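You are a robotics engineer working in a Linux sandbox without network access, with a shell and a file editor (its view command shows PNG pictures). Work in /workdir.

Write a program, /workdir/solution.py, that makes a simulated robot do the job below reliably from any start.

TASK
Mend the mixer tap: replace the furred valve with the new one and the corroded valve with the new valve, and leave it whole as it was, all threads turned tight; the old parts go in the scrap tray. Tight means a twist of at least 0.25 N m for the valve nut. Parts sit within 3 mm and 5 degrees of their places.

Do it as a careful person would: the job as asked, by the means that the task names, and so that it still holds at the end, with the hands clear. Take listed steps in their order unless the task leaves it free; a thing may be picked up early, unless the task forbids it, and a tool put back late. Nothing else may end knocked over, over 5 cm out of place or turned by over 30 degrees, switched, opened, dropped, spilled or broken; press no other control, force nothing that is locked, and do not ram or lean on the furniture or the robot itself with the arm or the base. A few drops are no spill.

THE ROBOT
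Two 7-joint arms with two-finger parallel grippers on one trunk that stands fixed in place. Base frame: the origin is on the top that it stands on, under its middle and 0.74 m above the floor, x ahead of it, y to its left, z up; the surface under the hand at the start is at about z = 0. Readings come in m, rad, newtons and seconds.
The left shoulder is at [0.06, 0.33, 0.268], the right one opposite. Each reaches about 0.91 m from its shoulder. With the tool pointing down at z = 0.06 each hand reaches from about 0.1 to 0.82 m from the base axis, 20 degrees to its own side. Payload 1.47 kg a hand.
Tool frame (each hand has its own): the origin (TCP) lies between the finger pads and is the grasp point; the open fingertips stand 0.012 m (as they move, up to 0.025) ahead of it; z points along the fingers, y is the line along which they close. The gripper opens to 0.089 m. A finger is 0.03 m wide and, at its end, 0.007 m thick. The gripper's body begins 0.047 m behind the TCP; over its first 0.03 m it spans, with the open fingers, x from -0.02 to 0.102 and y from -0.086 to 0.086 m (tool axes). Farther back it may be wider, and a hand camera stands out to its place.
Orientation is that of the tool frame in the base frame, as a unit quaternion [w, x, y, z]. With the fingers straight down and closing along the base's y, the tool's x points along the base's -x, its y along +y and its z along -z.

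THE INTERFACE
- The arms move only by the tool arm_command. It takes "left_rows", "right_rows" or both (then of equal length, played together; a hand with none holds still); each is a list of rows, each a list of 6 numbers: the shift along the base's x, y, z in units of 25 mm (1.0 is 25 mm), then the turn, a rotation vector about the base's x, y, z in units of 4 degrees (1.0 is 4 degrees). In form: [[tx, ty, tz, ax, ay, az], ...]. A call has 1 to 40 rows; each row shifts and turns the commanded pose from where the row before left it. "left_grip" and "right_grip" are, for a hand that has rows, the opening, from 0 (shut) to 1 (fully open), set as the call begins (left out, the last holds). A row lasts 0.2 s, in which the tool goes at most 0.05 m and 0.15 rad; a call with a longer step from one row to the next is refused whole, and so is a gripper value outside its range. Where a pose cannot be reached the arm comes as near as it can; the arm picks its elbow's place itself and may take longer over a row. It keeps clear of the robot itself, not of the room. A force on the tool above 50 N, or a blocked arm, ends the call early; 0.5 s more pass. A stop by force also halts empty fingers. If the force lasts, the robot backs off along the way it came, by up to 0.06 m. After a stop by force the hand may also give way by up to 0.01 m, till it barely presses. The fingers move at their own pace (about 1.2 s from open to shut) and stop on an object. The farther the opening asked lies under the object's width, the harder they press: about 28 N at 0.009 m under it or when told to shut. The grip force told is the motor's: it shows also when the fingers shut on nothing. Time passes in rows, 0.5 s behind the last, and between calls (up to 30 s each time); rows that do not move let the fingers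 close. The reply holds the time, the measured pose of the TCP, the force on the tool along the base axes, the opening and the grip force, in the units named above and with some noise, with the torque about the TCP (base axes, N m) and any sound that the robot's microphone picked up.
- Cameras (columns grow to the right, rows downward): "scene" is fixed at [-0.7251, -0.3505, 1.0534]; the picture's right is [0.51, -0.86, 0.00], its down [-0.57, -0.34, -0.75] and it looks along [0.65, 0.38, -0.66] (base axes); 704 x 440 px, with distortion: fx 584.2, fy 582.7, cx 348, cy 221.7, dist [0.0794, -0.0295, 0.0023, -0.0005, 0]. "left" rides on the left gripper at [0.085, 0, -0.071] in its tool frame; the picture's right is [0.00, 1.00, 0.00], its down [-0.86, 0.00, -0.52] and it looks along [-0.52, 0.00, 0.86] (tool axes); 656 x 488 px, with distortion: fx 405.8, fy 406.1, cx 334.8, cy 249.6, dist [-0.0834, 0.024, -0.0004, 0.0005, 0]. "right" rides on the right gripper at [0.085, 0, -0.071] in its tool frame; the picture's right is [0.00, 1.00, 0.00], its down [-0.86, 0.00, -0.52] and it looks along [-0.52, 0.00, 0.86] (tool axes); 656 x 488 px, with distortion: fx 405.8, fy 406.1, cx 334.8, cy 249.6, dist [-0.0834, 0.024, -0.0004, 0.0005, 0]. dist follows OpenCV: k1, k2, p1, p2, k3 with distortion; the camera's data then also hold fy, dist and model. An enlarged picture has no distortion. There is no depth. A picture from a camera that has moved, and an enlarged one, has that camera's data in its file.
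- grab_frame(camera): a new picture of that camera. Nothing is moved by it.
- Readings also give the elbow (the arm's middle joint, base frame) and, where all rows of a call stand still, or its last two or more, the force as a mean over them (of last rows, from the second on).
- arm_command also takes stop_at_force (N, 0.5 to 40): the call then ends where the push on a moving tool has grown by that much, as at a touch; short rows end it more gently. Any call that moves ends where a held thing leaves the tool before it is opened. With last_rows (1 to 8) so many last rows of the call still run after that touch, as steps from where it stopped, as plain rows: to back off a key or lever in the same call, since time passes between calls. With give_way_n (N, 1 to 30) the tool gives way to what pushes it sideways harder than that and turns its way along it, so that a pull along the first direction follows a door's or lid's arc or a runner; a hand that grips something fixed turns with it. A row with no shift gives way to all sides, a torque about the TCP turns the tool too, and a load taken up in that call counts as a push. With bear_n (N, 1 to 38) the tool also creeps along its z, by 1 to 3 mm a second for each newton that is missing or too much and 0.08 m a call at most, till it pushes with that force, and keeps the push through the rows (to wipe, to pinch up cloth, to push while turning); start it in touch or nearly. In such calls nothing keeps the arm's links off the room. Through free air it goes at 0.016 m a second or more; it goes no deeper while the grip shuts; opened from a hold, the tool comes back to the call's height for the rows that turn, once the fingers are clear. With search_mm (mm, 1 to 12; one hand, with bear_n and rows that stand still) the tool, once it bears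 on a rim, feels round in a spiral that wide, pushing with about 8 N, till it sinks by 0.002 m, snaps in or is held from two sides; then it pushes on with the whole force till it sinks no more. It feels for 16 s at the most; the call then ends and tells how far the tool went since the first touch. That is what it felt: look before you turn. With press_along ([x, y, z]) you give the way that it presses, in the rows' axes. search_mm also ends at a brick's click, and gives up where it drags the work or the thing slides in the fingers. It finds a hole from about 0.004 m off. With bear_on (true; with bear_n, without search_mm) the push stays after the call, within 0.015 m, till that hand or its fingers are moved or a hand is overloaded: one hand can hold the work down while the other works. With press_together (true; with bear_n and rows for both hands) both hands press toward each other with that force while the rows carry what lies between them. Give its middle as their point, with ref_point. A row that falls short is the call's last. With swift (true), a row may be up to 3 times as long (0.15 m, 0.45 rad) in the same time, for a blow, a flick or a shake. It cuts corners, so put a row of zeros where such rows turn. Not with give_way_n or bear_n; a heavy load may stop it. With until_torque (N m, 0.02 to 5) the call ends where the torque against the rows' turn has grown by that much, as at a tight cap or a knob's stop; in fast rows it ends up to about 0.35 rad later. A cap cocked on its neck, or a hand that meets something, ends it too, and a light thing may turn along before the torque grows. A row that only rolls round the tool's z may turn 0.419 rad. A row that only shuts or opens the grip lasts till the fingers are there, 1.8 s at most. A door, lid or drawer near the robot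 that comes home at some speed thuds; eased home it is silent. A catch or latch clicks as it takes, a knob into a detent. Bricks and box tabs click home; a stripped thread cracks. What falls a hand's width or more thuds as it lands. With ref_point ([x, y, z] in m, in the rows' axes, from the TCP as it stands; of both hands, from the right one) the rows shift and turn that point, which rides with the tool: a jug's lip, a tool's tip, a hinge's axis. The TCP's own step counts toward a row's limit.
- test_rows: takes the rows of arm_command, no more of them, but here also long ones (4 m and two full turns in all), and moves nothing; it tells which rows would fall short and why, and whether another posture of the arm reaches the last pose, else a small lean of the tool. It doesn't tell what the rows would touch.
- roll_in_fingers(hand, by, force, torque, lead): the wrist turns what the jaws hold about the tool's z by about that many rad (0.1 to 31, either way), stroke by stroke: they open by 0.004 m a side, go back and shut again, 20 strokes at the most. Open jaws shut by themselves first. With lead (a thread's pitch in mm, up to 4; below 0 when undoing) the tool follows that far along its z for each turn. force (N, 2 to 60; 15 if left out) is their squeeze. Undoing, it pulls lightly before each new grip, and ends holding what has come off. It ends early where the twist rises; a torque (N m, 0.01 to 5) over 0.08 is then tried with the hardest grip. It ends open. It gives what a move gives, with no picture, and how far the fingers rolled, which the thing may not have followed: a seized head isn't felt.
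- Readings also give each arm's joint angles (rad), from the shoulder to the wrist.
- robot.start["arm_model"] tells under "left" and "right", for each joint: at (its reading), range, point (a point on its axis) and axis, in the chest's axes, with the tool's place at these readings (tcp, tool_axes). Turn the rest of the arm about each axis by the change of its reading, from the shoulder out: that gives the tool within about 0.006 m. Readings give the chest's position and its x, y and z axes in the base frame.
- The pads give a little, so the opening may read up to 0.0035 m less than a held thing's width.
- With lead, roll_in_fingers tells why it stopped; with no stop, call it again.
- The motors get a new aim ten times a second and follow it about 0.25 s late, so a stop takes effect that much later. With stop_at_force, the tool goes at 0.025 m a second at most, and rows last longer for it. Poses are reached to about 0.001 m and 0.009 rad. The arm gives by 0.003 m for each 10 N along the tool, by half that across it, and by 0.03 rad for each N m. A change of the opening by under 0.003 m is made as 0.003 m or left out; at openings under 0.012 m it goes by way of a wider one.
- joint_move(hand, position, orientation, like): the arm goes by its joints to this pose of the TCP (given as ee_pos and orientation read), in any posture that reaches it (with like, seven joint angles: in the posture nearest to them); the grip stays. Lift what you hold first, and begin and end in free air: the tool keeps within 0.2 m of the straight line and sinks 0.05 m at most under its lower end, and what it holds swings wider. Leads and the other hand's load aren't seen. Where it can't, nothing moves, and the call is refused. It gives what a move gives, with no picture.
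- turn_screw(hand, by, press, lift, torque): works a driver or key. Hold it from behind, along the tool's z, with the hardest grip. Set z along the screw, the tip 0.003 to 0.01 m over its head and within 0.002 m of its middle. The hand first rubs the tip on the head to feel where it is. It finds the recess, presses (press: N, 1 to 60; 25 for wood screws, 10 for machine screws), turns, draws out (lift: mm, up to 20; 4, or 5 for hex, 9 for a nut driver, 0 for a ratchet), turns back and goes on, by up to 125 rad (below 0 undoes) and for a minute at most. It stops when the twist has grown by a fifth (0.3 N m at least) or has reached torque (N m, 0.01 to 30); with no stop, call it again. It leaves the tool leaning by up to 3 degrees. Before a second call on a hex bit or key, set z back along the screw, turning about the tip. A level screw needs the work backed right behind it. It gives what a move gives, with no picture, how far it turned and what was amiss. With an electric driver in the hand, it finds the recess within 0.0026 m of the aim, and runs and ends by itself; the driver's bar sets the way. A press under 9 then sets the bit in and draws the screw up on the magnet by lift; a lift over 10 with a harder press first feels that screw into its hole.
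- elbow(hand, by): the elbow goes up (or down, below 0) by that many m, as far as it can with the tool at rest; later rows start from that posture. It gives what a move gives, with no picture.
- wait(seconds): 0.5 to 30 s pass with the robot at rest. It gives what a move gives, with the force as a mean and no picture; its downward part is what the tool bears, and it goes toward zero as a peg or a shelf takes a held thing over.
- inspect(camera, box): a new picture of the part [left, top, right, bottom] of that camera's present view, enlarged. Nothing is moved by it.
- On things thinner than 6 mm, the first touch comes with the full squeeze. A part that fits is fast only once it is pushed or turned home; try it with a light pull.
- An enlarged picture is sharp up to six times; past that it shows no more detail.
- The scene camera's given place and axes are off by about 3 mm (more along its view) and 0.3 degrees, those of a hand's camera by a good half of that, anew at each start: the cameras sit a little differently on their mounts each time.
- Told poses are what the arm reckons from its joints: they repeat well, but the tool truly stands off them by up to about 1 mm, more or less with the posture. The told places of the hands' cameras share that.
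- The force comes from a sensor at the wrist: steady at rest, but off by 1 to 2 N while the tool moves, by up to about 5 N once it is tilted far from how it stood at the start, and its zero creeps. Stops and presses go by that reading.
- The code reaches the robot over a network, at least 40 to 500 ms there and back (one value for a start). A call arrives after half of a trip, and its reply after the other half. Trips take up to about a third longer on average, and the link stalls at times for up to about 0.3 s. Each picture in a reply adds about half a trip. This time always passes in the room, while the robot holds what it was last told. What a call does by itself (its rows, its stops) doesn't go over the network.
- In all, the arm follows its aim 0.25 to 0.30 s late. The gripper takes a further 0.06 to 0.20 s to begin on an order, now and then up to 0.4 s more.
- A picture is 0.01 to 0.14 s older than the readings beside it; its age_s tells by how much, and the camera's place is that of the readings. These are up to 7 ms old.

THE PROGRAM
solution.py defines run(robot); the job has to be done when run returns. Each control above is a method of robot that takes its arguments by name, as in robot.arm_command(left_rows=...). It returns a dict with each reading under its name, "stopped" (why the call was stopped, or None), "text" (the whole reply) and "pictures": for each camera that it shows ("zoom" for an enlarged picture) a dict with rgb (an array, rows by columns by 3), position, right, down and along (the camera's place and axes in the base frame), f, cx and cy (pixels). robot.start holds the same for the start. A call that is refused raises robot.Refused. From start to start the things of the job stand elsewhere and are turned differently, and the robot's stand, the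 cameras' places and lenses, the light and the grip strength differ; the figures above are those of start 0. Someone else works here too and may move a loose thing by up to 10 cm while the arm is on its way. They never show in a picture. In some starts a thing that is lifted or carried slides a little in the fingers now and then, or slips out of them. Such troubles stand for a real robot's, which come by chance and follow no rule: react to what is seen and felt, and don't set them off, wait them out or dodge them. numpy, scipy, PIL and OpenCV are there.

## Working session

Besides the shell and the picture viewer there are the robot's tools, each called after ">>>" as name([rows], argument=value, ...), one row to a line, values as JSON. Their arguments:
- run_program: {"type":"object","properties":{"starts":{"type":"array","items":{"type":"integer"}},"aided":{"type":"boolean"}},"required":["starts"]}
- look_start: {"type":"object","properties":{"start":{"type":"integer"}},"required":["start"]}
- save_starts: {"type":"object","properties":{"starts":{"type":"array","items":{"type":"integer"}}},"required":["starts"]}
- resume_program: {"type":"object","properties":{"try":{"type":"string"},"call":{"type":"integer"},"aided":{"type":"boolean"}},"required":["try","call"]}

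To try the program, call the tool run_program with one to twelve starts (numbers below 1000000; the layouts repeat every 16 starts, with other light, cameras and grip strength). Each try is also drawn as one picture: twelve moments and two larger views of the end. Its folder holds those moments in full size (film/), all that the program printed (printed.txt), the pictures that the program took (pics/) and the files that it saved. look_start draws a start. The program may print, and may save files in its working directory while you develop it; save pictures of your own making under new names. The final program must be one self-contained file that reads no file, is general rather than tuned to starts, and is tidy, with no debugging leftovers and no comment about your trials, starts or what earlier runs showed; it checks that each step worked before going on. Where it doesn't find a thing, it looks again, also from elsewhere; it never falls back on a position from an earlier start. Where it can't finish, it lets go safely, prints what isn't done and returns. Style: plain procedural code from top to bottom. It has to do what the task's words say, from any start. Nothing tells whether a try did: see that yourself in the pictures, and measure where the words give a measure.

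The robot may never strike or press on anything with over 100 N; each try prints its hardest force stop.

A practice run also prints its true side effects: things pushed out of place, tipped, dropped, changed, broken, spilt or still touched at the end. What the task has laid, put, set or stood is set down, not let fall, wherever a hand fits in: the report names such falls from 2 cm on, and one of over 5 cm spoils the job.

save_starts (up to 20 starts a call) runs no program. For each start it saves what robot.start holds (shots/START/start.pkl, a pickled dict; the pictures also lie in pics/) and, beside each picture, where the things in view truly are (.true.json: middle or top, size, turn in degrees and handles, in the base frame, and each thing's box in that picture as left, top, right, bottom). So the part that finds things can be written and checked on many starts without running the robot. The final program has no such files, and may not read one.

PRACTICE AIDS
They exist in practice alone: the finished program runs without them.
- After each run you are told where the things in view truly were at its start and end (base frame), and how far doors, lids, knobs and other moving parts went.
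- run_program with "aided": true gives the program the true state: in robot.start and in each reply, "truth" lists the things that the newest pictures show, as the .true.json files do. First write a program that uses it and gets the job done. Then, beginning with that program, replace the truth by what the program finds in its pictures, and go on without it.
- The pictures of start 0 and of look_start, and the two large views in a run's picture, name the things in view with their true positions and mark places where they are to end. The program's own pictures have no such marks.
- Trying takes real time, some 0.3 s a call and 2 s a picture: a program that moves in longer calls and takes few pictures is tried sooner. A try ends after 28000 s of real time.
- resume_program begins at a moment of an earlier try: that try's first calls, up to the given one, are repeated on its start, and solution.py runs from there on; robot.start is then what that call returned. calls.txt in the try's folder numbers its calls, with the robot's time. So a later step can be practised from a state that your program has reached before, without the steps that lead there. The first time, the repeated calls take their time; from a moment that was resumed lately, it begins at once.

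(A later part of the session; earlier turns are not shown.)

View /tmp/m.png

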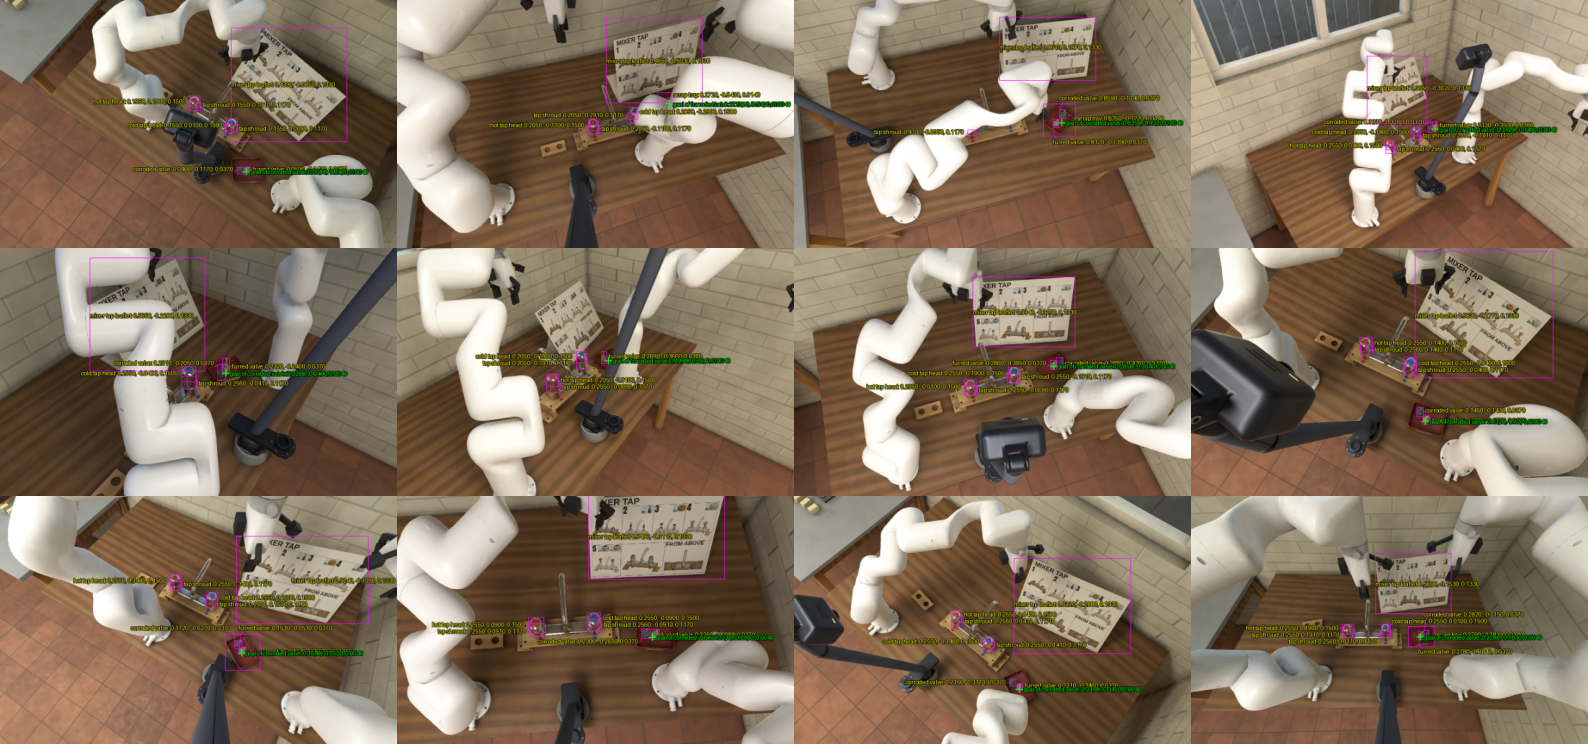

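```bash
cd /workdir && wc -l src/* && cat src/10_head.py && cat src/20_motion.py
```

```text
   80 src/10_head.py
  526 src/20_motion.py
  324 src/30_vision.py
  801 src/40_task.py
 1731 total
"""Replace both valves of a mixer tap with a two-armed robot.

Each column is stripped (head, shroud, nut, old valve), given a new valve and built up again.
A tool pose is [x, y, z, yaw, pitch]: yaw is the bearing of the camera's side of the hand, and
pitch leans the fingers from straight down toward that side. The tap's own axes are u, from the
hot column to the cold one, and w, along the spout.
"""
from itertools import chain, islice

import cv2
import numpy as np
from scipy import ndimage
from scipy.spatial.transform import Rotation

UP = np.array([0.0, 0.0, 1.0])
STILL = [0.0] * 6

# The robot.
HANDS = ('left', 'right')
OTHER = {'left': 'right', 'right': 'left'}
SHOULDER = {'left': np.array([0.06, 0.33, 0.268]), 'right': np.array([0.06, -0.33, 0.268])}
UPPER_ARM, UPPER_ARM_SKEW = 0.2977, 0.1773
FOREARM, FOREARM_SKEW = 0.3512, 0.2225
WRIST_OFFSET, WRIST_TO_TCP = 0.076, 0.2468
FULL_OPENING = 0.089
MAX_TWIST = np.radians(160)
PITCHES = np.radians([0, 15, -15, 28, -28, 40, -35, 55, 62])
RELEASE_PITCHES = np.radians([-36, 63])
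CAMERA = np.array([0.085, 0.0, -0.071])
CAMERA_LEAN = np.radians(31)
HOVER, CRUISE, REST_HEIGHT = 0.075, 0.14, 0.38
NO_WAY = 1e4
PAD_MIDDLE, PAD_HALF = 0.013, np.array([0.015, 0.0, 0.012])

# The tap, and the bench round it.
COLUMN_PITCH = 0.18
CAP_RADIUS, CAP_HEIGHT = 0.0112, 0.166
THREAD_PITCH = 0.0015
THREAD_TURNS = 3.0
TIGHT, TIGHT_ENOUGH = 0.34, 0.27
BOARD_SIZE = np.array([0.3, 0.09, 0.065])
BODY_RADIUS, BODY_HEIGHT = 0.02, 0.086
NECK_RADIUS, NECK_HEIGHT = 0.02, 0.116
SPOUT = np.array([[0.0, 0.09], [0.0, 0.14], [0.02, 0.152], [0.145, 0.177], [0.168, 0.15]])
BENCH_U, BENCH_W = (-0.68, 0.68), (-0.3, 0.5)
WALL_U, WALL_W = 0.78, 0.54
TRAY_SIZE = np.array([0.13, 0.1, 0.028])
TRAY_FLOOR = 0.004

# The parts. shape: cylinders (radius, from, to) along the axis. top: the rims that show best when it is
# upright. holds: where the jaws can take it, the best first, as (width, how far from the foot the pads
# begin). seat, entry, clear: the foot's height on the column when the part is home, when it first meets
# the column, and when it is free of it.
KINDS = {
    'head': dict(shape=[(0.0213, 0, 0.026), (CAP_RADIUS, 0.0325, 0.0325)], top=[CAP_RADIUS],
                 holds=[(0.0435, 0.004)], seat=0.1335, entry=0.154, clear=0.175),
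    'shroud': dict(shape=[(0.0235, 0, 0), (0.022, 0, 0.0305), (0.0048, 0.0305, 0.0305)], top=[0.022, 0.0048],
                   holds=[(0.047, 0.004)], seat=0.102, entry=0.127, clear=0.175),
    'nut': dict(shape=[(0.019, 0, 0.0155), (0.015, 0, 0), (0.0085, 0.0155, 0.0155)],
                holds=[(0.0385, 0.004)], seat=0.1037, entry=0.118, clear=0.175),
    'valve': dict(shape=[(0.012, 0, 0.026), (0.008, 0.026, 0.042), (0.004, 0.042, 0.066)],
                  holds=[(0.016, 0.029), (0.008, 0.046), (0.024, 0.004)], seat=0.088, entry=0.114, clear=0.14),
}
CORE = 0.012  # from any part's foot to the middle of its thick end
GOOD_FIT = 0.4

# The map of what else stands on the bench.
MAP_CORNER, MAP_CELL, MAP_SHAPE = np.array([-0.4, -1.0, 0.0]), 0.01, (160, 200, 45)
TALLEST = 0.28

# What the program knows: the robot, its last readings, the tap's axes, the parts and the room.
WORLD = {}


class Trouble(Exception):
    """A step cannot be finished."""


class Lost(Trouble):
    """A part is not where it should be."""


# ---------------------------------------------------------------- geometry

def unit(v):
    return v / np.maximum(np.linalg.norm(v, axis=-1, keepdims=True), 1e-9)


def wrap(angle):
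    return (angle + np.pi) % (2 * np.pi) - np.pi


def bearing(v):
    return np.arctan2(v[..., 1], v[..., 0])


def heading(angle):
    return np.stack([np.cos(angle), np.sin(angle), np.zeros_like(angle)], -1)


def apart(a, b):
    """The level distance between points."""
    return np.linalg.norm(a[..., :2] - b[..., :2], axis=-1)


def grid(reach, step):
    """Level offsets that fill a square."""
    steps = np.arange(-round(reach / step), round(reach / step) + 1) * step
    return np.stack(np.meshgrid(steps, steps, [0]), -1).reshape(-1, 3)


def tool_axes(poses):
    """Rotation matrices whose columns are the tool's x, y and z."""
    side, pitch = heading(poses[..., 3]), poses[..., 4:5]
    x = np.cos(pitch) * side + np.sin(pitch) * UP
    z = np.sin(pitch) * side - np.cos(pitch) * UP
    return np.stack([x, np.cross(z, x), z], -1)


def shifted(poses, shift):
    return np.concatenate([poses[..., :3] + shift, poses[..., 3:]], -1)


def backed(poses, distance):
    return shifted(poses, -distance * tool_axes(poses)[..., 2])


def tap_point(u, w, z=0.0):
    """Tap coordinates to the base frame."""
    along = heading(WORLD['tap_yaw'])
    u, w, z = (np.asarray(v, float)[..., None] for v in (u, w, z))
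    return WORLD['tap_origin'] + u * along + w * np.cross(UP, along) + z * UP


def tap_coordinates(points):
    along = heading(WORLD['tap_yaw'])[:2]
    d = points[..., :2] - WORLD['tap_origin'][:2]
    return d @ along, d @ [-along[1], along[0]]


def on_bench(points, margin=0.0):
    u, w = tap_coordinates(points)
    return ((u > BENCH_U[0] + margin) & (u < BENCH_U[1] - margin)
            & (w > BENCH_W[0] + margin) & (w < BENCH_W[1] - margin))


def length(kind):
    return KINDS[kind]['shape'][-1][2]


def girth(kind):
    return KINDS[kind]['shape'][0][0]


def standing(kind, foot, **more):
    """An upright part. Its place is 'tap', 'loose' (fallen onto the column), 'bench', 'tray', 'hand' or 'lost'."""
    return {'kind': kind, 'foot': foot, 'axis': UP, 'place': 'bench', 'yaw': None, 'misses': [], **more}


def middle(part):
    return part['foot'] + part['axis'] * length(part['kind']) / 2


def is_upright(part):
    return part['axis'][2] > 0.99


def base(part):
    """The point under a part's middle, at the height of what it rests on."""
    sideways = np.hypot(*part['axis'][:2])
    low = min(z * part['axis'][2] - radius * sideways for radius, *ends in KINDS[part['kind']]['shape'] for z in ends)
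    return np.r_[middle(part)[:2], part['foot'][2] + low]


# ---------------------------------------------------------------- reach and clearance

def angle_about(axis, a, b):
    return np.arctan2((np.cross(a, b) * axis).sum(-1), (a * b).sum(-1))


def posture(hand, poses):
    """The arm with its elbow upright: joint angles, elbow, wrist, forearm direction and the reach left over."""
    axes = tool_axes(poses)
    along = axes[..., 2]
    flange = poses[:, :3] - WRIST_TO_TCP * along - SHOULDER[hand]
    pivot = unit(np.cross(UP, flange))
    for _ in range(8):
        out = unit(np.cross(along, pivot))
        wrist = flange - WRIST_OFFSET * out
        radial = heading(bearing(wrist))
        side = np.cross(UP, radial)
        span = np.linalg.norm(wrist, axis=1)
        rise = np.arctan2(wrist[:, 2], (wrist * radial).sum(1))
        rise += np.arccos(np.clip((UPPER_ARM ** 2 + span ** 2 - FOREARM ** 2) / (2 * UPPER_ARM * span), -1, 1))
        elbow = UPPER_ARM * (np.cos(rise)[:, None] * radial + np.sin(rise)[:, None] * UP)
        slope = np.arctan2((wrist - elbow)[:, 2], ((wrist - elbow) * radial).sum(1)) - FOREARM_SKEW
        fore = np.cos(slope)[:, None] * radial + np.sin(slope)[:, None] * UP
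        bend = np.cross(fore, along) + 1e-3 * side
        pivot = unit(pivot + unit(bend * np.sign((bend * side).sum(1, keepdims=True))))
    joints = np.column_stack([bearing(wrist), np.pi / 2 - UPPER_ARM_SKEW - rise, 0 * rise,
                              (rise + UPPER_ARM_SKEW - slope) % (2 * np.pi), angle_about(fore, side, pivot),
                              angle_about(pivot, fore, along), angle_about(along, out, axes[..., 0])])
    joints[:, ::2] *= 1 if hand == 'right' else -1
    slack = np.minimum.reduce([span - 0.143, 0.647 - span, (wrist * heading(bearing(flange))).sum(1) - 0.05,
                               0.1 * (1.4 - np.abs(joints[:, 4])), 0.1 * (2.9 - np.abs(joints[:, 0]))])
    return joints, elbow + SHOULDER[hand], wrist + SHOULDER[hand], fore, slack


def hand_balls(opening):
    """Balls (x, y, z, radius) in tool axes that cover the gripper and its camera."""
    tip, y = np.interp(opening, [0.04, 0.07, FULL_OPENING], [0.025, 0.019, 0.012]), opening / 2
    half = np.array([(-0.01, y + 0.003, tip - 0.005, 0.005), (0.01, y + 0.003, tip - 0.005, 0.005),
                     (-0.008, y + 0.005, tip - 0.018, 0.007), (0.008, y + 0.005, tip - 0.018, 0.007),
                     (0, y + 0.008, tip - 0.037, 0.015), (0, y + 0.022, tip - 0.062, 0.019),
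                     (0, 0.028, -0.09, 0.033), (0.091, 0.008, -0.081, 0.026)])
    body = [(-0.015, 0, -0.1, 0.04), (0.06, 0, -0.125, 0.022), (0, 0, -0.135, 0.048), (0, 0, -0.19, 0.046),
            (0, 0, -0.245, 0.05)]
    return np.vstack([half, half * [1, -1, 1, 1], body])


def robot_balls(hand, poses, opening, extra=()):
    """Centres and radii of balls that cover the hand and the arm at each pose, the shoulder last."""
    local = np.vstack([np.reshape(extra, (-1, 4)), hand_balls(opening)])
    _, elbow, wrist, fore, slack = posture(hand, poses)
    inward = np.cross(UP, heading(bearing(wrist - SHOULDER[hand]))) * (1 if hand == 'right' else -1)
    upper = elbow - SHOULDER[hand]
    arm = [wrist - back * fore for back in (0, 0.09, 0.18, 0.27)]
    arm += [elbow - back * upper + aside * inward for back, aside in
            ((0, 0.04), (0, -0.04), (0.3, 0.03), (0.6, 0.07), (0.8, 0.08), (1, 0.08), (1, -0.01))]
    centres = poses[:, None, :3] + local[:, :3] @ tool_axes(poses).transpose(0, 2, 1)
    return np.concatenate([centres, np.stack(arm, 1)], 1), np.r_[local[:, 3], [0.055] * len(arm)], slack


def ball_gap(points, centres, radii):
    square = (points ** 2).sum(-1)[..., None] - 2 * points @ centres.T + (centres ** 2).sum(1)
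    return (np.sqrt(np.maximum(square, 0)) - radii).min(-1)


def prism_gap(points, prisms):
    """Distance to standing prisms (x, y, yaw, half length, half width, corner radius, height)."""
    x, y, yaw, half_length, half_width, radius, height = np.array(prisms, float).T
    dx, dy = points[..., 0, None] - x, points[..., 1, None] - y
    a = np.maximum(np.abs(dx * np.cos(yaw) + dy * np.sin(yaw)) - half_length, 0)
    b = np.maximum(np.abs(dy * np.cos(yaw) - dx * np.sin(yaw)) - half_width, 0)
    aside, above = np.hypot(a, b) - radius, points[..., 2, None] - height
    return (np.hypot(np.maximum(aside, 0), np.maximum(above, 0)) + np.minimum(np.maximum(aside, above), 0)).min(-1)


def fixed_prisms():
    """The robot's feet, the tap's board and body, and the tray's walls."""
    prisms = [(0, 0, 0, 0, 0, 0.05, 0.06), (-0.02, 0, 0, 0.1, 0.035, 0, 0.1)]
    for x, y, _ in SHOULDER.values():
        prisms += [(x, y, 0, 0, 0, 0.055, 0.32), (x, y, 0, 0, 0, 0.064, 0.015), (x - 0.07, y, 0, 0.03, 0.025, 0, 0.05)]
    if 'tap_origin' in WORLD:
        tap = (*WORLD['tap_origin'][:2], WORLD['tap_yaw'])
        prisms += [(*tap, *BOARD_SIZE[:2] / 2, 0, BOARD_SIZE[2]), (*tap, 0.18, 0.045, 0, 0.015),
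                   (*tap, COLUMN_PITCH / 2, 0, BODY_RADIUS + 0.002, BODY_HEIGHT)]
    if 'tray' in WORLD:
        centre, yaw = WORLD['tray']
        for turn, (out, half) in zip(np.arange(4) * np.pi / 2, [TRAY_SIZE[:2] / 2, TRAY_SIZE[1::-1] / 2] * 2):
            prisms.append((*(centre + out * heading(yaw + turn))[:2], yaw + turn, 0, half, 0.002, TRAY_SIZE[2]))
    return prisms


def known_prisms(spare=None):
    """The fixed things, the columns and the parts, but for the column or part that is at `spare`."""
    posts = [(*middle(part)[:2], bearing(part['axis']), np.hypot(*part['axis'][:2]) * length(part['kind']) / 3, 0,
              girth(part['kind']) + 0.002, 2 * middle(part)[2] - base(part)[2])
             for part in WORLD['parts'] if part['place'] not in ('hand', 'lost')]
    if 'tap_origin' in WORLD:
        posts += [(*tap_point(u, 0)[:2], 0, 0, 0, NECK_RADIUS, NECK_HEIGHT if WORLD['parts'] else CAP_HEIGHT)
                  for u in (-COLUMN_PITCH / 2, COLUMN_PITCH / 2)]
    return fixed_prisms() + [post for post in posts if spare is None or apart(np.array(post), spare) > 0.015]


def clutter_gap(points):
    """Distance to what the map shows as tall or unseen."""
    if 'clutter' not in WORLD:
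        return points[..., 2] - TALLEST
    cells = np.moveaxis((points - MAP_CORNER) / MAP_CELL, -1, 0)
    return ndimage.map_coordinates(WORLD['clutter'], cells, order=1, mode='nearest')


def wall_gap(points):
    u, w = tap_coordinates(points)
    return np.minimum(WALL_U - u, WALL_W - w)


def known_gap(points, spare=None):
    """Distance to the walls, the trunk and all that is known to stand on the bench."""
    trunk = np.vstack([np.linspace([0, 0, 0.09], [-0.155, 0, 0.7], 20), [-0.1, 0, 0.8]])
    gaps = [prism_gap(points, known_prisms(spare)), ball_gap(points, trunk, np.r_[[0.025] * 20, 0.11])]
    if 'tap_origin' in WORLD:
        spout = np.concatenate([np.linspace(a, b, 8) for a, b in zip(SPOUT, SPOUT[1:])])
        gaps += [ball_gap(points, tap_point(0, spout[:, 0], spout[:, 1]), 0.013), wall_gap(points)]
    return np.minimum.reduce(gaps)


def room_gap(points, spare=None):
    return np.minimum(known_gap(points, spare), clutter_gap(points))


def clearances(hand, poses, opening, extra=(), spare=None, mind_other=False):
    """For each pose, the room round each ball of the robot and the reach that is left.

    The robot keeps its arms apart by itself, so the other arm's balls are allowed some overlap.
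    """
    centres, radii, slack = robot_balls(hand, poses, opening, extra)
    centres, radii = centres[:, :-4], radii[:-4]
    gaps = room_gap(centres, spare) - radii
    gaps = np.minimum(gaps, np.where(radii > 0.018, centres[..., 2] - radii + 0.005, 1))
    others, their_radii = [SHOULDER[OTHER[hand]] + np.outer([0, 0.06, 0.12], UP)], 0.07
    if mind_other:
        others, their_radii, _ = robot_balls(OTHER[hand], here(OTHER[hand])[None], 0.07)
    gaps = np.minimum(gaps, 0.018 + (ball_gap(centres, others[0], their_radii) - radii) / 2)
    return np.column_stack([gaps, slack])


def cramp(gaps, least=0.003):
    """How cramped each pose is: 0 in the open, 1 for each ball that touches, inf where it won't do."""
    return np.where(gaps.min(-1) < least, np.inf, (np.maximum(1 - gaps / 0.04, 0) ** 2).sum(-1))


def twist(hand, poses):
    return wrap(poses[..., 3] - bearing(poses[..., :3] - SHOULDER[hand]))


# ---------------------------------------------------------------- moving

def call(name, **arguments):
    reply = getattr(WORLD['robot'], name)(**arguments)
    WORLD['now'].update({key: value for key, value in reply.items() if key.startswith(HANDS)})
    return reply


def reading(hand, name):
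    return np.array(WORLD['now'][hand + '_' + name])


def orientation(hand):
    return Rotation.from_quat(np.roll(reading(hand, 'orientation'), -1))


def here(hand):
    _, y, z = orientation(hand).as_matrix().T
    side = np.cross(UP, y)
    return np.r_[reading(hand, 'ee_pos'), bearing(side), np.arctan2(z @ side, -z[2])]


def row(shift, turn=(0, 0, 0)):
    return (np.asarray(shift) / 0.025).tolist() + (np.degrees(turn) / 4).tolist()


def rows_through(hand, poses, short=True):
    """The rows that lead from the measured pose through these poses: one for each, or as many as it takes."""
    places = np.vstack([reading(hand, 'ee_pos'), poses[:, :3]])
    turns = Rotation.concatenate([orientation(hand), Rotation.from_matrix(tool_axes(poses))])
    rows = []
    for shift, turn in zip(np.diff(places, axis=0), (turns[1:] * turns[:-1].inv()).as_rotvec()):
        count = 1 + short * int(max(np.linalg.norm(shift) / 0.048, np.linalg.norm(turn) / 0.145))
        rows += [row(shift / count, turn / count)] * count
    return rows


def missed(part, point, how):
    """Note that a part is lost, and where it was missed. Returns the exception to raise."""
    part.update(place='lost', misses=part['misses'] + [point * [1, 1, 0]])
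    return Lost('the %s %s' % (part['name'], how))


def check_hold(reply):
    """When what a hand held is gone, draw that hand back and raise Lost."""
    for hand, part in list(WORLD['held'].items()):
        if 'left the tool' in reply['text'] or reading(hand, 'opening') < 0.004:
            del WORLD['held'][hand]
            loss = missed(part, here(hand)[:3], 'slipped out of the fingers')
            set_jaws(hand, jaw_gap(part['kind']))
            straight(hand, shifted(here(hand), np.clip(0.22 - here(hand)[2], 0, 0.08) * UP))
            raise loss


def mind_elbow(hand, rows):
    """The arm lets its elbow drift. Raise it off a wall, and return how many rows can be played before the next check."""
    if 'tap_origin' not in WORLD or wall_gap(SHOULDER[hand]) > 0.38:
        return 40
    if wall_gap(reading(hand, 'elbow')) < min(0.16, wall_gap(posture(hand, here(hand)[None])[1][0]) - 0.02):
        check_hold(call('elbow', hand=hand, by=0.2))
    drift = np.cumsum(np.abs(rows) @ [0.01, 0.01, 0.005, 0.025, 0.025, 0.006])
    return int(np.clip(np.searchsorted(drift, wall_gap(reading(hand, 'elbow')) - 0.08), 2, 40))


def play(hand, rows, opening=None, **options):
    """Run rows until they are through or a call is stopped."""
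    if opening is not None:
        options[hand + '_grip'] = min(1.0, opening / FULL_OPENING)
    while True:
        count = mind_elbow(hand, rows)
        reply, rows = call('arm_command', **{hand + '_rows': rows[:count]}, **options), rows[count:]
        check_hold(reply)
        if reply['stopped'] or not rows:
            return reply


def jaw_gap(kind):
    return 2 * girth(kind) + 0.015


def set_jaws(hand, opening):
    play(hand, [STILL], opening)
    return float(reading(hand, 'opening'))


def straight(hand, goal, step=0.03, **options):
    start = here(hand)
    change = np.r_[goal[:3] - start[:3], wrap(goal[3] - start[3]), goal[4] - start[4]]
    count = int(max(np.linalg.norm(change[:3]) / step, np.linalg.norm(change[3:]) / 0.12)) + 1
    return play(hand, rows_through(hand, start + np.linspace(0, change, count + 1)[1:]), **options)


def settle(hand, goal):
    """Take out what is left of the level error."""
    for _ in range(3):
        if apart(here(hand), goal) < 0.0006:
            break
        play(hand, [row((goal - here(hand))[:3] * [0.5, 0.5, 0])])


def to_polar(hand, pose):
    d = pose[:3] - SHOULDER[hand]
    return np.array([bearing(d), np.hypot(d[0], d[1]), pose[2], twist(hand, pose), pose[4]])


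def from_polar(hand, polar):
    places = SHOULDER[hand] * [1, 1, 0] + polar[:, 1:2] * heading(polar[:, 0]) + polar[:, 2:3] * UP
    return np.column_stack([places, polar[:, 0] + polar[:, 3], polar[:, 4]])


def polar_path(hand, corners):
    """Poses, one a row, along corners (bearing, radius, height, twist, pitch) about the arm's foot."""
    pieces = [corners[:1]]
    for a, b in zip(corners, corners[1:]):
        d = b - a
        count = max(np.linalg.norm([d[0] * max(a[1], b[1]), d[1], d[2]]) / 0.035,
                    np.hypot(d[0] + d[3], d[4]) / 0.125, abs(d[3]) / 0.2)
        if count > 1e-6:
            pieces.append(np.linspace(a, b, int(count) + 2)[1:])
    return from_polar(hand, np.vstack(pieces))


def load_balls(hand):
    """Balls in tool axes that cover what the hand holds."""
    part = WORLD['held'].get(hand)
    if not part:
        return ()
    radius = girth(part['kind'])
    return [(*(part['grasp'] + z * part['lean']), radius) for z in (radius / 2, length(part['kind']) - radius / 2)]


def route_cost(hand, corners, opening, hop, mind_other):
    """The cost of a route, NO_WAY or more where it is not clear, and its legs: up, round the arm's foot, and down."""
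    legs = [polar_path(hand, corners[some]) for some in (slice(0, 3), slice(2, 4), slice(3, 6))]
    poses = np.vstack(legs)
    gaps = clearances(hand, poses, opening, load_balls(hand), mind_other=mind_other)
    to_ends = np.linalg.norm(poses[:, None, :3] - poses[[0, -1], :3], axis=2)
    least = np.minimum(0.008, (gaps[[0, -1]] - 0.003 + 0.05 * to_ends[..., None]).min(1))
    if not hop:
        least[len(legs[0]) - 1:len(poses) - len(legs[2]) + 1, :-1] = 0.015 + 0.02 * abs(reading(hand, 'joint angles')[2])
    lacking = np.maximum(least - gaps, 0).sum()
    cost = len(poses) + 5 * cramp(gaps, -1).sum() + 10 * poses[:, 2].max() + NO_WAY * ((lacking > 0) + 10 * lacking)
    return cost, [poses] if hop else legs


def plain_routes(hand, a, b):
    """Corners of routes between two polar poses that go round the arm's foot at one height and radius."""
    for height in (CRUISE, 0.17, 0.22, 0.28, 0.35, 0.42, max(a[2], b[2], CRUISE)):
        for radius in (a[1], b[1], 0.3, 0.45, 0.6):
            corners = np.array([a, a, a, b, b, b])
            corners[1:5, 2] = max(a[2], height), height, height, max(b[2], height)
            corners[2:4, 1], corners[2:4, 4] = radius, 0
            for i in (1, 4):
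                while corners[i, 1] > radius and posture(hand, from_polar(hand, corners[i:i + 1]))[4][0] < 0.005:
                    corners[i, 1] -= 0.01
            yield corners


def route(hand, goal, opening, careful, mind_other):
    """The legs of a clear way to the goal, or None. A short way is all rows; a long one swings by the joints."""
    a, b = to_polar(hand, here(hand)), to_polar(hand, goal)
    opening = max(opening or 0, float(reading(hand, 'opening')))
    joints = reading(hand, 'joint angles')
    wrist_joint = joints[6] * (1 if hand == 'left' else -1)
    a[3] = wrist_joint + wrap(a[3] - wrist_joint)
    hop = abs(joints[2]) + 0.5 * abs(a[0] - b[0]) < (0.15 if careful else 0.5)
    tried = list(plain_routes(hand, a, b))
    if hop:
        tried += [corners[[0, 1, 1, 4, 4, 5]] for corners in tried[::5]]
    if np.linalg.norm(here(hand)[:3] - goal[:3]) < 0.03 and (hop or not careful):
        tried, hop = tried + [np.array([a, a, a, b, b, b])], True
    plans = [(*route_cost(hand, corners, opening, hop, mind_other), corners) for corners in tried]
    cost, legs, best = min(plans, key=lambda plan: plan[0])
    for count in range(600):
        if cost < NO_WAY and count >= 60 * careful:
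            break
        corners = best.copy()
        change = WORLD['dice'].normal(0, [0.15, 0.05, 0.05, 0.5, 0.25], (4, 5))
        corners[1:5] += change * (WORLD['dice'].random((4, 5)) < 0.2)
        corners[1:5] = np.clip(corners[1:5], [-2.8, 0.15, 0.06, -MAX_TWIST, -0.7], [2.8, 0.85, 0.5, MAX_TWIST, 1.2])
        corners[2:4, 2] = np.maximum(corners[2:4, 2], CRUISE)
        if not hop:
            corners[3, 1:3], corners[2:4, 4] = corners[2, 1:3], 0
        plan = (*route_cost(hand, corners, opening, hop, mind_other), corners)
        if plan[0] < cost:
            cost, legs, best = plan
    return legs if cost < NO_WAY else None


def in_reach(hand, poses):
    """Ask the robot whether it can follow these poses."""
    some = np.unique(np.linspace(0, len(poses) - 1, 40).round().astype(int))
    return 'fall short' not in call('test_rows', **{hand + '_rows': rows_through(hand, poses[some], False)})['text']


def swing(hand, goal):
    """Go by the joints, which also sets the elbow upright again."""
    quaternion = np.roll(Rotation.from_matrix(tool_axes(goal)).as_quat(), 1)
    reply = call('joint_move', hand=hand, position=goal[:3].tolist(), orientation=quaternion.tolist(),
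                 like=np.clip(posture(hand, goal[None])[0][0], -3.04, 3.04).tolist())
    check_hold(reply)
    return reply


def follow(hand, legs, opening=None):
    """Take a route. False, with the hand in free air, where it proves out of reach."""
    for index, leg in enumerate(legs):
        last = index == len(legs) - 1
        if index == 1:
            steps = int(abs(np.unwrap(bearing(leg[:, :3] - SHOULDER[hand]))[[0, -1]] @ [1, -1]) / 1.0) + 1
            try:
                replies = [swing(hand, leg[(len(leg) - 1) * (step + 1) // steps]) for step in range(steps)]
            except WORLD['robot'].Refused:
                return False
        elif len(leg) > 1 or last:
            if not in_reach(hand, leg):
                return False
            moves = np.r_[True, np.abs(np.diff(leg, axis=0)).max(1) > 1e-6]
            replies = [play(hand, rows_through(hand, leg[moves]) + [STILL] * last, opening)]
        else:
            continue
        if any('near the other arm' in reply['text'] for reply in replies):
            return False
        if any(reply['stopped'] for reply in replies):
            raise Trouble('the %s arm was stopped on its way' % hand)
    return np.linalg.norm(here(hand)[:3] - legs[-1][-1, :3]) < 0.01


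def rests(hand):
    """Poses high over the bench, from ahead round to behind the arm's own side."""
    outward, turned = 1 if hand == 'left' else -1, np.clip(twist(hand, here(hand)), -2, 2)
    return from_polar(hand, np.array([(outward * angle, radius, REST_HEIGHT, turned, 0) for radius in (0.34, 0.46, 0.58)
                                      for angle in np.radians(np.arange(-45, 151, 15))]))


def retire(hand, places):
    """Go to the first of these places of rest to which there is a way past the other arm."""
    for place in places:
        for careful in (True, False):
            legs = route(hand, place, None, careful, True)
            if legs and follow(hand, legs):
                return


def withdraw(hand):
    """Go to a place of rest nearby, unless the hand is high up already."""
    places = rests(hand)
    cost = apart(places, here(hand)) + cramp(clearances(hand, places, 0.07, mind_other=True)[:, :-1] / 2, 0.006)
    if here(hand)[2] < 0.3:
        retire(hand, places[np.argsort(cost)[:4]])


def make_room(hand, path, berth):
    """Send the other arm to a place of rest where it gives this path a berth."""
    idle = OTHER[hand]
    busy, busy_radii, _ = robot_balls(hand, path[::-2], 0.07)
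    places = np.vstack([here(idle), rests(idle)])
    centres, radii, _ = robot_balls(idle, places, 0.07)
    gaps = ball_gap(centres, busy.reshape(-1, 3), np.tile(busy_radii, len(busy))) - radii
    cost = (np.maximum(1 - gaps / berth, 0) ** 2).sum(1) + 30 * np.maximum(0.025 - gaps, 0).sum(1)
    cost[0] += 5 * (places[0, 2] < 0.3)
    cost[1:] += 0.15 + 0.1 * apart(places[1:], places[0]) + cramp(clearances(idle, places[1:], 0.07)[:, :-1] / 2, 0.006)
    retire(idle, [places[index] for index in np.argsort(cost)[:3] if cost[index] < cost[0]])


def travel(hand, goal, opening=None, then=()):
    """Go to a pose by a clear way. False where it, or the poses to be gone through next, cannot be reached."""
    corners = np.vstack([goal, *then])
    onward = np.vstack([goal] + [np.linspace(a, b, 12) for a, b in zip(corners, corners[1:])])
    for attempt, berth in enumerate((0.12, 0.25, 0.25)):
        if attempt == 2:
            withdraw(hand)
        legs = route(hand, goal, opening, attempt > 0, False)
        if legs:
            make_room(hand, np.vstack([*legs, onward]), berth)
            legs = attempt == 2 and route(hand, goal, opening, True, True) or legs
            if follow(hand, legs, opening) and (len(then) == 0 or in_reach(hand, onward)):
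                return True
    return False
```

```bash
cd /workdir && cat src/30_vision.py
```

```text
# ---------------------------------------------------------------- pictures

def snap(hand):
    """A picture from this hand, with the camera's place corrected and the balls that cover the robot in it."""
    picture = call('grab_frame', camera=hand)['pictures'][hand]
    arms = [robot_balls(arm, here(arm)[None], reading(arm, 'opening')) for arm in HANDS]
    picture = dict(picture, balls=[ball for centres, radii, _ in arms for ball in zip(centres[0], radii + 0.003)])
    return prepared(picture, orientation(hand).apply(WORLD['camera_error'][hand]))


def prepared(picture, error=0.0):
    picture = dict(picture, **{key: np.array(picture[key], float) for key in ('position', 'right', 'down', 'along')})
    picture['position'] -= error
    picture['rgb'] = picture['rgb'].astype(np.float32)
    return picture


def project(picture, points):
    d = points - picture['position']
    depth = np.maximum(d @ picture['along'], 1e-3)
    x, y = d @ picture['right'] / depth, d @ picture['down'] / depth
    k1, k2, p1, p2, k3 = picture.get('dist', [0] * 5)
    r = np.minimum(x * x + y * y, 2)
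    gain = 1 + r * (k1 + r * (k2 + r * k3))
    x, y = x * gain + 2 * p1 * x * y + p2 * (r + 2 * x * x), y * gain + p1 * (r + 2 * y * y) + 2 * p2 * x * y
    return np.stack([picture['cx'] + picture['f'] * x, picture['cy'] + picture.get('fy', picture['f']) * y], -1)


def on_plane(picture, pixels, height):
    """Where the rays through these pixels meet a level plane."""
    lens = np.array([[picture['f'], 0, picture['cx']], [0, picture.get('fy', picture['f']), picture['cy']], [0, 0, 1]])
    flat = cv2.undistortPoints(np.float64(pixels).reshape(-1, 1, 2), lens, np.float64(picture.get('dist', [0] * 5)))
    rays = picture['along'] + flat[:, 0] @ [picture['right'], picture['down']]
    return picture['position'] + rays * (height - picture['position'][2]) / np.minimum(rays[:, 2:], -0.05)


def sample(image, pixels):
    """The image's values at a table of pixels; 0 outside it."""
    return cv2.remap(np.float32(image), np.float32(np.clip(pixels, -9, 9999)), None, cv2.INTER_LINEAR)


def colour_mask(picture, colour):
    r, g, b = np.moveaxis(cv2.GaussianBlur(picture['rgb'], (0, 0), 1) + 4, -1, 0)
    if colour == 'red':
        return (r - g) - np.abs(g - b) > 0.28 * r + 4
    return (b - r > 0.3 * b + 4) & (b > 0.95 * g)


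def wood_mask(picture):
    """The wide stretches of the picture that are as warm in colour as the bench."""
    r, _, b = np.moveaxis(cv2.GaussianBlur(picture['rgb'], (0, 0), 2) + 4, -1, 0)
    warmth = np.log(r / b)
    labels, _ = ndimage.label(ndimage.binary_opening(warmth > max(0.3, 0.58 * np.percentile(warmth, 80)), iterations=3))
    return (np.bincount(labels.ravel())[labels] > 6000) & (labels > 0)


def bare_reach(picture, points):
    """How far round each point of a table of points the picture shows plain wood."""
    light = np.log(cv2.GaussianBlur(picture['rgb'].mean(2), (0, 0), 1.5) + 15)
    plain = wood_mask(picture) & (np.hypot(*np.gradient(light)) < 0.035) & ~colour_mask(picture, 'red')
    pixels = ndimage.distance_transform_edt(np.pad(plain[1:-1, 1:-1], 1))
    return sample(pixels, project(picture, points)) * ((points - picture['position']) @ picture['along']) / picture['f']


def patches(picture, mask, height):
    """Middle and area of each patch of the mask, taken to lie level at this height."""
    _, _, stats, middles = cv2.connectedComponentsWithStats(mask.astype(np.uint8))
    points = on_plane(picture, np.nan_to_num(middles), height)
    depth = (points - picture['position']) @ picture['along']
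    areas = stats[:, 4] * depth ** 3 / (picture['f'] ** 2 * (picture['position'][2] - height))
    return [(point, area) for point, area, count in zip(points[1:], areas[1:], stats[1:, 4]) if count >= 12]


def in_sight(picture, points, gap):
    """Which of these points are in the picture, with neither the robot nor what `gap` knows of before them."""
    eye, pixels = picture['position'], project(picture, points)
    seen = ((pixels > 8) & (pixels < np.array(picture['rgb'].shape[1::-1]) - 8)).all(-1)
    rays = unit(points - eye)
    for centre, radius in picture['balls']:
        distance = np.linalg.norm(centre - eye)
        if distance > radius + 0.005:
            seen &= rays @ (centre - eye) < np.sqrt(distance ** 2 - radius ** 2)
    for share in np.linspace(0, 1, 30) ** 1.3:
        seen[seen] = gap(points[seen] * (1 - share) + eye * share) > 0.003
    return seen


# ---------------------------------------------------------------- fitting a part's outline

def edge_field(image, blur):
    """Edge strength by direction (the structure tensor), evened out by the contrast nearby."""
    smooth = cv2.GaussianBlur(image, (0, 0), blur)
    gx, gy = (np.atleast_3d(cv2.Sobel(smooth, -1, *order)) / 8 for order in ((1, 0), (0, 1)))
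    field = np.dstack([(gx * gx).mean(2), (gx * gy).mean(2), (gy * gy).mean(2)])
    return field / (cv2.GaussianBlur(field[..., 0] + field[..., 2], (0, 0), 3 * blur) + (1.7 / blur) ** 2)[..., None]


def outline(shape, feet, axes, eye):
    """Points and tangents on the rims and sides of a stack of cylinders, and which of them the eye sees."""
    sight = eye - feet
    height = (sight * axes).sum(1, keepdims=True)
    front = unit(sight - height * axes + 1e-7)
    distance = (sight * front).sum(1, keepdims=True)
    spots = []
    for radius, low, high in shape:
        for z in sorted({low, high}):
            spots += [(radius, a, z, 0) for a in np.linspace(0, 2 * np.pi, max(12, int(radius * 2500)), endpoint=False)]
        spots += [(radius, a, z, 1) for a in (-np.pi / 2, np.pi / 2) for z in np.arange(low + 0.002, high, 0.003)]
    radius, angle, z, side = np.array(spots).T
    angle = angle - side * np.sign(angle) * np.arcsin(np.minimum(radius / distance, 1))
    x, y = radius * np.cos(angle), radius * np.sin(angle)
    dx, dy, dz = distance - x, -y, height - z + 1e-9
    nearest = -(x * dx + y * dy) / (dx * dx + dy * dy)
    seen = np.ones(x.shape, bool)
    for solid, low, high in shape:
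        if high > low:
            a, b = (low + 2e-4 - z) / dz, (high - 2e-4 - z) / dz
            first, last = np.maximum(np.minimum(a, b), 0), np.maximum(a, b)
            t = np.clip(nearest, first, last)
            seen &= (last <= first) | (np.hypot(x + t * dx, y + t * dy) > solid - 2e-4)
    frame = np.stack([front, np.cross(axes, front), axes], 1)
    points = feet[:, None] + np.stack([x, y, z + 0 * x], -1) @ frame
    tangents = np.stack([-y / radius * (1 - side), x / radius * (1 - side), side + 0 * x], -1) @ frame
    return points, tangents, seen


def match(picture, field, shape, feet, axes):
    """How well the outline lies on edges of its own direction, for each foot and axis."""
    scores = []
    for first in range(0, len(feet), 2000):
        some = slice(first, first + 2000)
        points, tangents, seen = outline(shape, feet[some], np.broadcast_to(axes, feet.shape)[some], picture['position'])
        pixels = project(picture, points)
        tx, ty = np.moveaxis(unit(project(picture, points + 1e-4 * tangents) - pixels), -1, 0)
        xx, xy, yy = np.moveaxis(sample(field, pixels), -1, 0)
        across = np.sqrt(np.maximum(ty * ty * xx - 2 * tx * ty * xy + tx * tx * yy, 0))
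        along = np.sqrt(np.maximum(tx * tx * xx + 2 * tx * ty * xy + ty * ty * yy, 0))
        scores.append(((across - along) * seen).sum(1) / seen.sum(1))
    return np.concatenate(scores)


def appearance(picture, part):
    """The image and the shape that show a part best, and a weight: a bare rim is fitted more easily."""
    kind, (r, g, b) = part['kind'], np.moveaxis(picture['rgb'], -1, 0)
    if 'top' not in KINDS[kind] or not is_upright(part):
        return picture['rgb'], KINDS[kind]['shape'], 1.0
    rims = [(radius, length(kind), length(kind)) for radius in KINDS[kind]['top']]
    if kind == 'head':
        return r - g if part['colour'] == 'red' else b - r, rims, 0.5
    return picture['rgb'], rims, 0.65


def fit_place(picture, part, reach):
    """The best foot for a part within reach of its present one, at the same height, and its score."""
    image, shape, weight = appearance(picture, part)
    foot = part['foot']
    pixel = np.linalg.norm(foot - picture['position']) / picture['f']
    for blur, step in ((2, 2.5), (1, 0.6), (1, 0.1)):
        feet = foot + grid(reach, step * pixel)
        scores = match(picture, edge_field(image, blur), shape, feet, part['axis'])
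        foot, reach = feet[scores.argmax()], step * pixel
    return foot, weight * scores.max()


def flat_yaw(picture, head, guess):
    """The bearing, nearest to the guess, of one of a head's eight flats. The corners between them shine."""
    angles = np.linspace(0, 2 * np.pi, 96, endpoint=False)
    ring = head['foot'] + 0.026 * UP + 0.021 * heading(angles)
    shine = np.log(sample(picture['rgb'][..., 2], project(picture, ring)[None])[0] + 20)
    return guess + np.angle(-(shine * np.exp(8j * (angles - guess))).sum()) / 8


# ---------------------------------------------------------------- looking round

def view(point, distance, avoid=(), lean=0.0):
    """A picture of a point from about this lean, by the hand that gets there best, from none of the places `avoid`."""
    options = []
    for hand in HANDS:
        yaws, leans = (a.ravel() for a in np.meshgrid(np.arange(12) * np.pi / 6, np.radians([0, 15, 30, 45])))
        eyes = point + distance * (np.sin(leans)[:, None] * heading(yaws) + np.cos(leans)[:, None] * UP)
        poses = np.column_stack([eyes, yaws, CAMERA_LEAN - leans])
        poses = shifted(poses, -tool_axes(poses) @ CAMERA)
        sight = room_gap(np.linspace(eyes, eyes * 0.1 + point * 0.9, 30), spare=point).min(0) if 'clutter' in WORLD else 1
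        cost = (cramp(clearances(hand, poses, FULL_OPENING), 0.012) + 2 * np.abs(leans - lean) + apart(poses, here(hand))
                + 0.1 * np.abs(twist(hand, poses) - twist(hand, here(hand))) + 8 * np.clip(1 - sight / 0.012, 0, 1)
                + np.where(np.abs(twist(hand, poses)) < MAX_TWIST - 0.3, 0, np.inf)
                + sum(2 * (apart(eyes, shoulder) < 0.2) for shoulder in SHOULDER.values())
                + sum(np.interp(unit(eyes - point) @ unit(eye - point), [0.9, 0.92, 0.98, 1], [0, 5, 5, 50]) for eye in avoid))
        options += [(c, hand, pose) for c, pose in zip(cost, poses) if c < 45]
    for _, hand, pose in sorted(options, key=lambda option: option[0])[:6]:
        if travel(hand, pose, None if hand in WORLD['held'] else FULL_OPENING):
            return snap(hand)
    return None


def cap_pair(picture):
    """The roundest red and blue caps that stand a tap's width apart, or None."""
    caps = {'red': [], 'blue': []}
    for colour, found in caps.items():
        for point, area in patches(picture, colour_mask(picture, colour), CAP_HEIGHT):
            if 0.35 < area / (np.pi * CAP_RADIUS ** 2) < 1.7:
                foot = point - length('head') * UP
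                found.append(fit_place(picture, standing('head', foot, colour=colour), 0.005))
    pairs = [(min(a, b), hot, cold) for hot, a in caps['red'] for cold, b in caps['blue']
             if abs(apart(hot, cold) - COLUMN_PITCH) < 0.01]
    score, hot, cold = max(pairs, key=lambda pair: pair[0], default=(0, None, None))
    return (hot, cold) if score > GOOD_FIT else None


def set_tap(hot, cold):
    WORLD['tap_origin'] = (hot + cold) / 2 * [1, 1, 0]
    WORLD['tap_yaw'] = bearing(cold - hot)


def tap_pictures():
    """Pictures to seek the tap in: those of the start, then with the hands turned, then from other places."""
    start = WORLD['robot'].start['pictures']
    yield from (prepared(start[camera]) for camera in HANDS + ('scene',))
    for angle in (0, 1.6, -1.6):
        for hand in HANDS:
            pose = here(hand)
            pose[2:] = max(pose[2], 0.4), pose[3] - twist(hand, pose) + angle, 0
            if travel(hand, pose):
                yield snap(hand)
    yield from filter(None, (view(np.array([x, y, 0.0]), 0.55) for x in (0.25, 0.55) for y in (0, 0.35, -0.35)))


def find_tap():
    """Find both caps, and see them again from above. Returns that picture."""
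    for picture in tap_pictures():
        caps = cap_pair(picture)
        if caps:
            set_tap(*caps)
            above = view(tap_point(0, -0.06), 0.5)
            caps = above and cap_pair(above)
            if caps:
                set_tap(*caps)
                return above
    raise Trouble('the tap was not found')


def map_points():
    return MAP_CORNER + MAP_CELL * np.stack(np.meshgrid(*map(np.arange, MAP_SHAPE[:2]), [0], indexing='ij'), -1)[:, :, 0]


def update_map(pictures):
    """Whatever the camera sees bare wood through is empty; what is left and is large stands in the way.

    Chrome and fingers mirror the wood, so a footprint is cleared only by a free line of sight.
    A tall thing may lean or overhang, so all of its footprint is barred to the full height.
    """
    ground = map_points()
    heights = WORLD.setdefault('heights', np.full(MAP_SHAPE[:2], TALLEST))
    for picture in pictures:
        WORLD['bare'] = np.maximum(WORLD.get('bare', 0), bare_reach(picture, ground))
        wood = wood_mask(picture)
        for z in np.arange(0, TALLEST, 0.02):
            empty = (sample(wood, project(picture, ground + z * UP)) > 0.9) & (heights > z)
            if z == 0:
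                empty[empty] = in_sight(picture, ground[empty] + 0.005 * UP, known_gap)
            heights[empty] = z
    unknown = (tap_coordinates(ground)[1] > BENCH_W[0]) & (prism_gap(ground, fixed_prisms()) > 0.06)
    large = ndimage.grey_opening(ndimage.grey_closing(heights, 3) * unknown, 7)
    large[ndimage.binary_propagation(large > 0.1, mask=large > 0)] = TALLEST
    solid = np.arange(MAP_SHAPE[2]) * MAP_CELL < ndimage.grey_dilation(large, 3)[..., None]
    WORLD['clutter'] = ndimage.distance_transform_edt(~solid) * MAP_CELL


def map_round(point):
    """Look at a place from above where the map has something tall or unseen near it."""
    if clutter_gap(point[None] + 0.05 * UP)[0] < 0.13:
        update_map(filter(None, [view(point, 0.48)]))


def spot_tray(picture):
    """Middle and yaw of the red tray where the picture shows all of it, else None."""
    mask = ndimage.binary_opening(colour_mask(picture, 'red'), iterations=1)
    contours, _ = cv2.findContours(mask.astype(np.uint8), cv2.RETR_EXTERNAL, cv2.CHAIN_APPROX_NONE)
    for contour in sorted(contours, key=len, reverse=True)[:4]:
        rim = on_plane(picture, contour[:, 0], TRAY_SIZE[2] * 0.8)
        centre, size, angle = cv2.minAreaRect(np.float32(rim[:, :2]))
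        centre = np.r_[centre, 0.0]
        if np.abs(np.sort(size)[::-1] - TRAY_SIZE[:2] - 0.003).max() < 0.014 and on_bench(centre):
            return centre, np.radians(angle + (90 if size[1] > size[0] else 0))
    return None


def spot_new_valves(picture):
    """Feet of the blue valves that stand on the bench in this picture."""
    feet = []
    for point, area in patches(picture, colour_mask(picture, 'blue'), 0.018):
        if 1.2e-4 < area < 1.6e-3 and on_bench(point) and in_sight(picture, point[None] + 0.01 * UP, room_gap)[0]:
            foot, score = fit_place(picture, standing('valve', point * [1, 1, 0]), 0.018)
            if score > 0.45:
                feet.append(foot)
    return feet


def spare_valves():
    return [part for part in WORLD['parts'] if part['name'] == 'new valve' and part['place'] != 'tap']


def survey(picture):
    """Look over the bench for the tray, the new valves and what stands in the way."""
    near = [(-0.3, -0.1), (-0.2, 0.2), (0.15, 0.14), (0.3, -0.08)]
    far = [(-0.1, -0.15), (0.15, -0.2), (-0.5, 0.05), (0.5, 0.05), (-0.15, 0.38), (-0.45, 0.3), (-0.5, -0.2), (0.5, -0.2)]
    pictures, eyes = [picture], []
    for places in [near] + [[place] for place in far + near + far]:
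        pictures += filter(None, [view(tap_point(u, w), 0.48, eyes[:-8]) for u, w in places])
        eyes += [picture['position'] for picture in pictures]
        for tray in filter(None, map(spot_tray, pictures)):
            WORLD['tray'] = tray
        update_map(pictures)
        for foot in [foot for picture in pictures[::-1] for foot in spot_new_valves(picture)]:
            if all(apart(foot, part['foot']) > 0.03 for part in spare_valves()):
                WORLD['parts'].append(standing('valve', foot, name='new valve'))
        pictures = []
        if 'tray' in WORLD and len(spare_valves()) >= len(WORLD['columns']):
            for point in [WORLD['tray'][0]] + [valve['foot'] for valve in spare_valves()]:
                map_round(point)
            return
    raise Trouble('the scrap tray or a new valve was not found')
```

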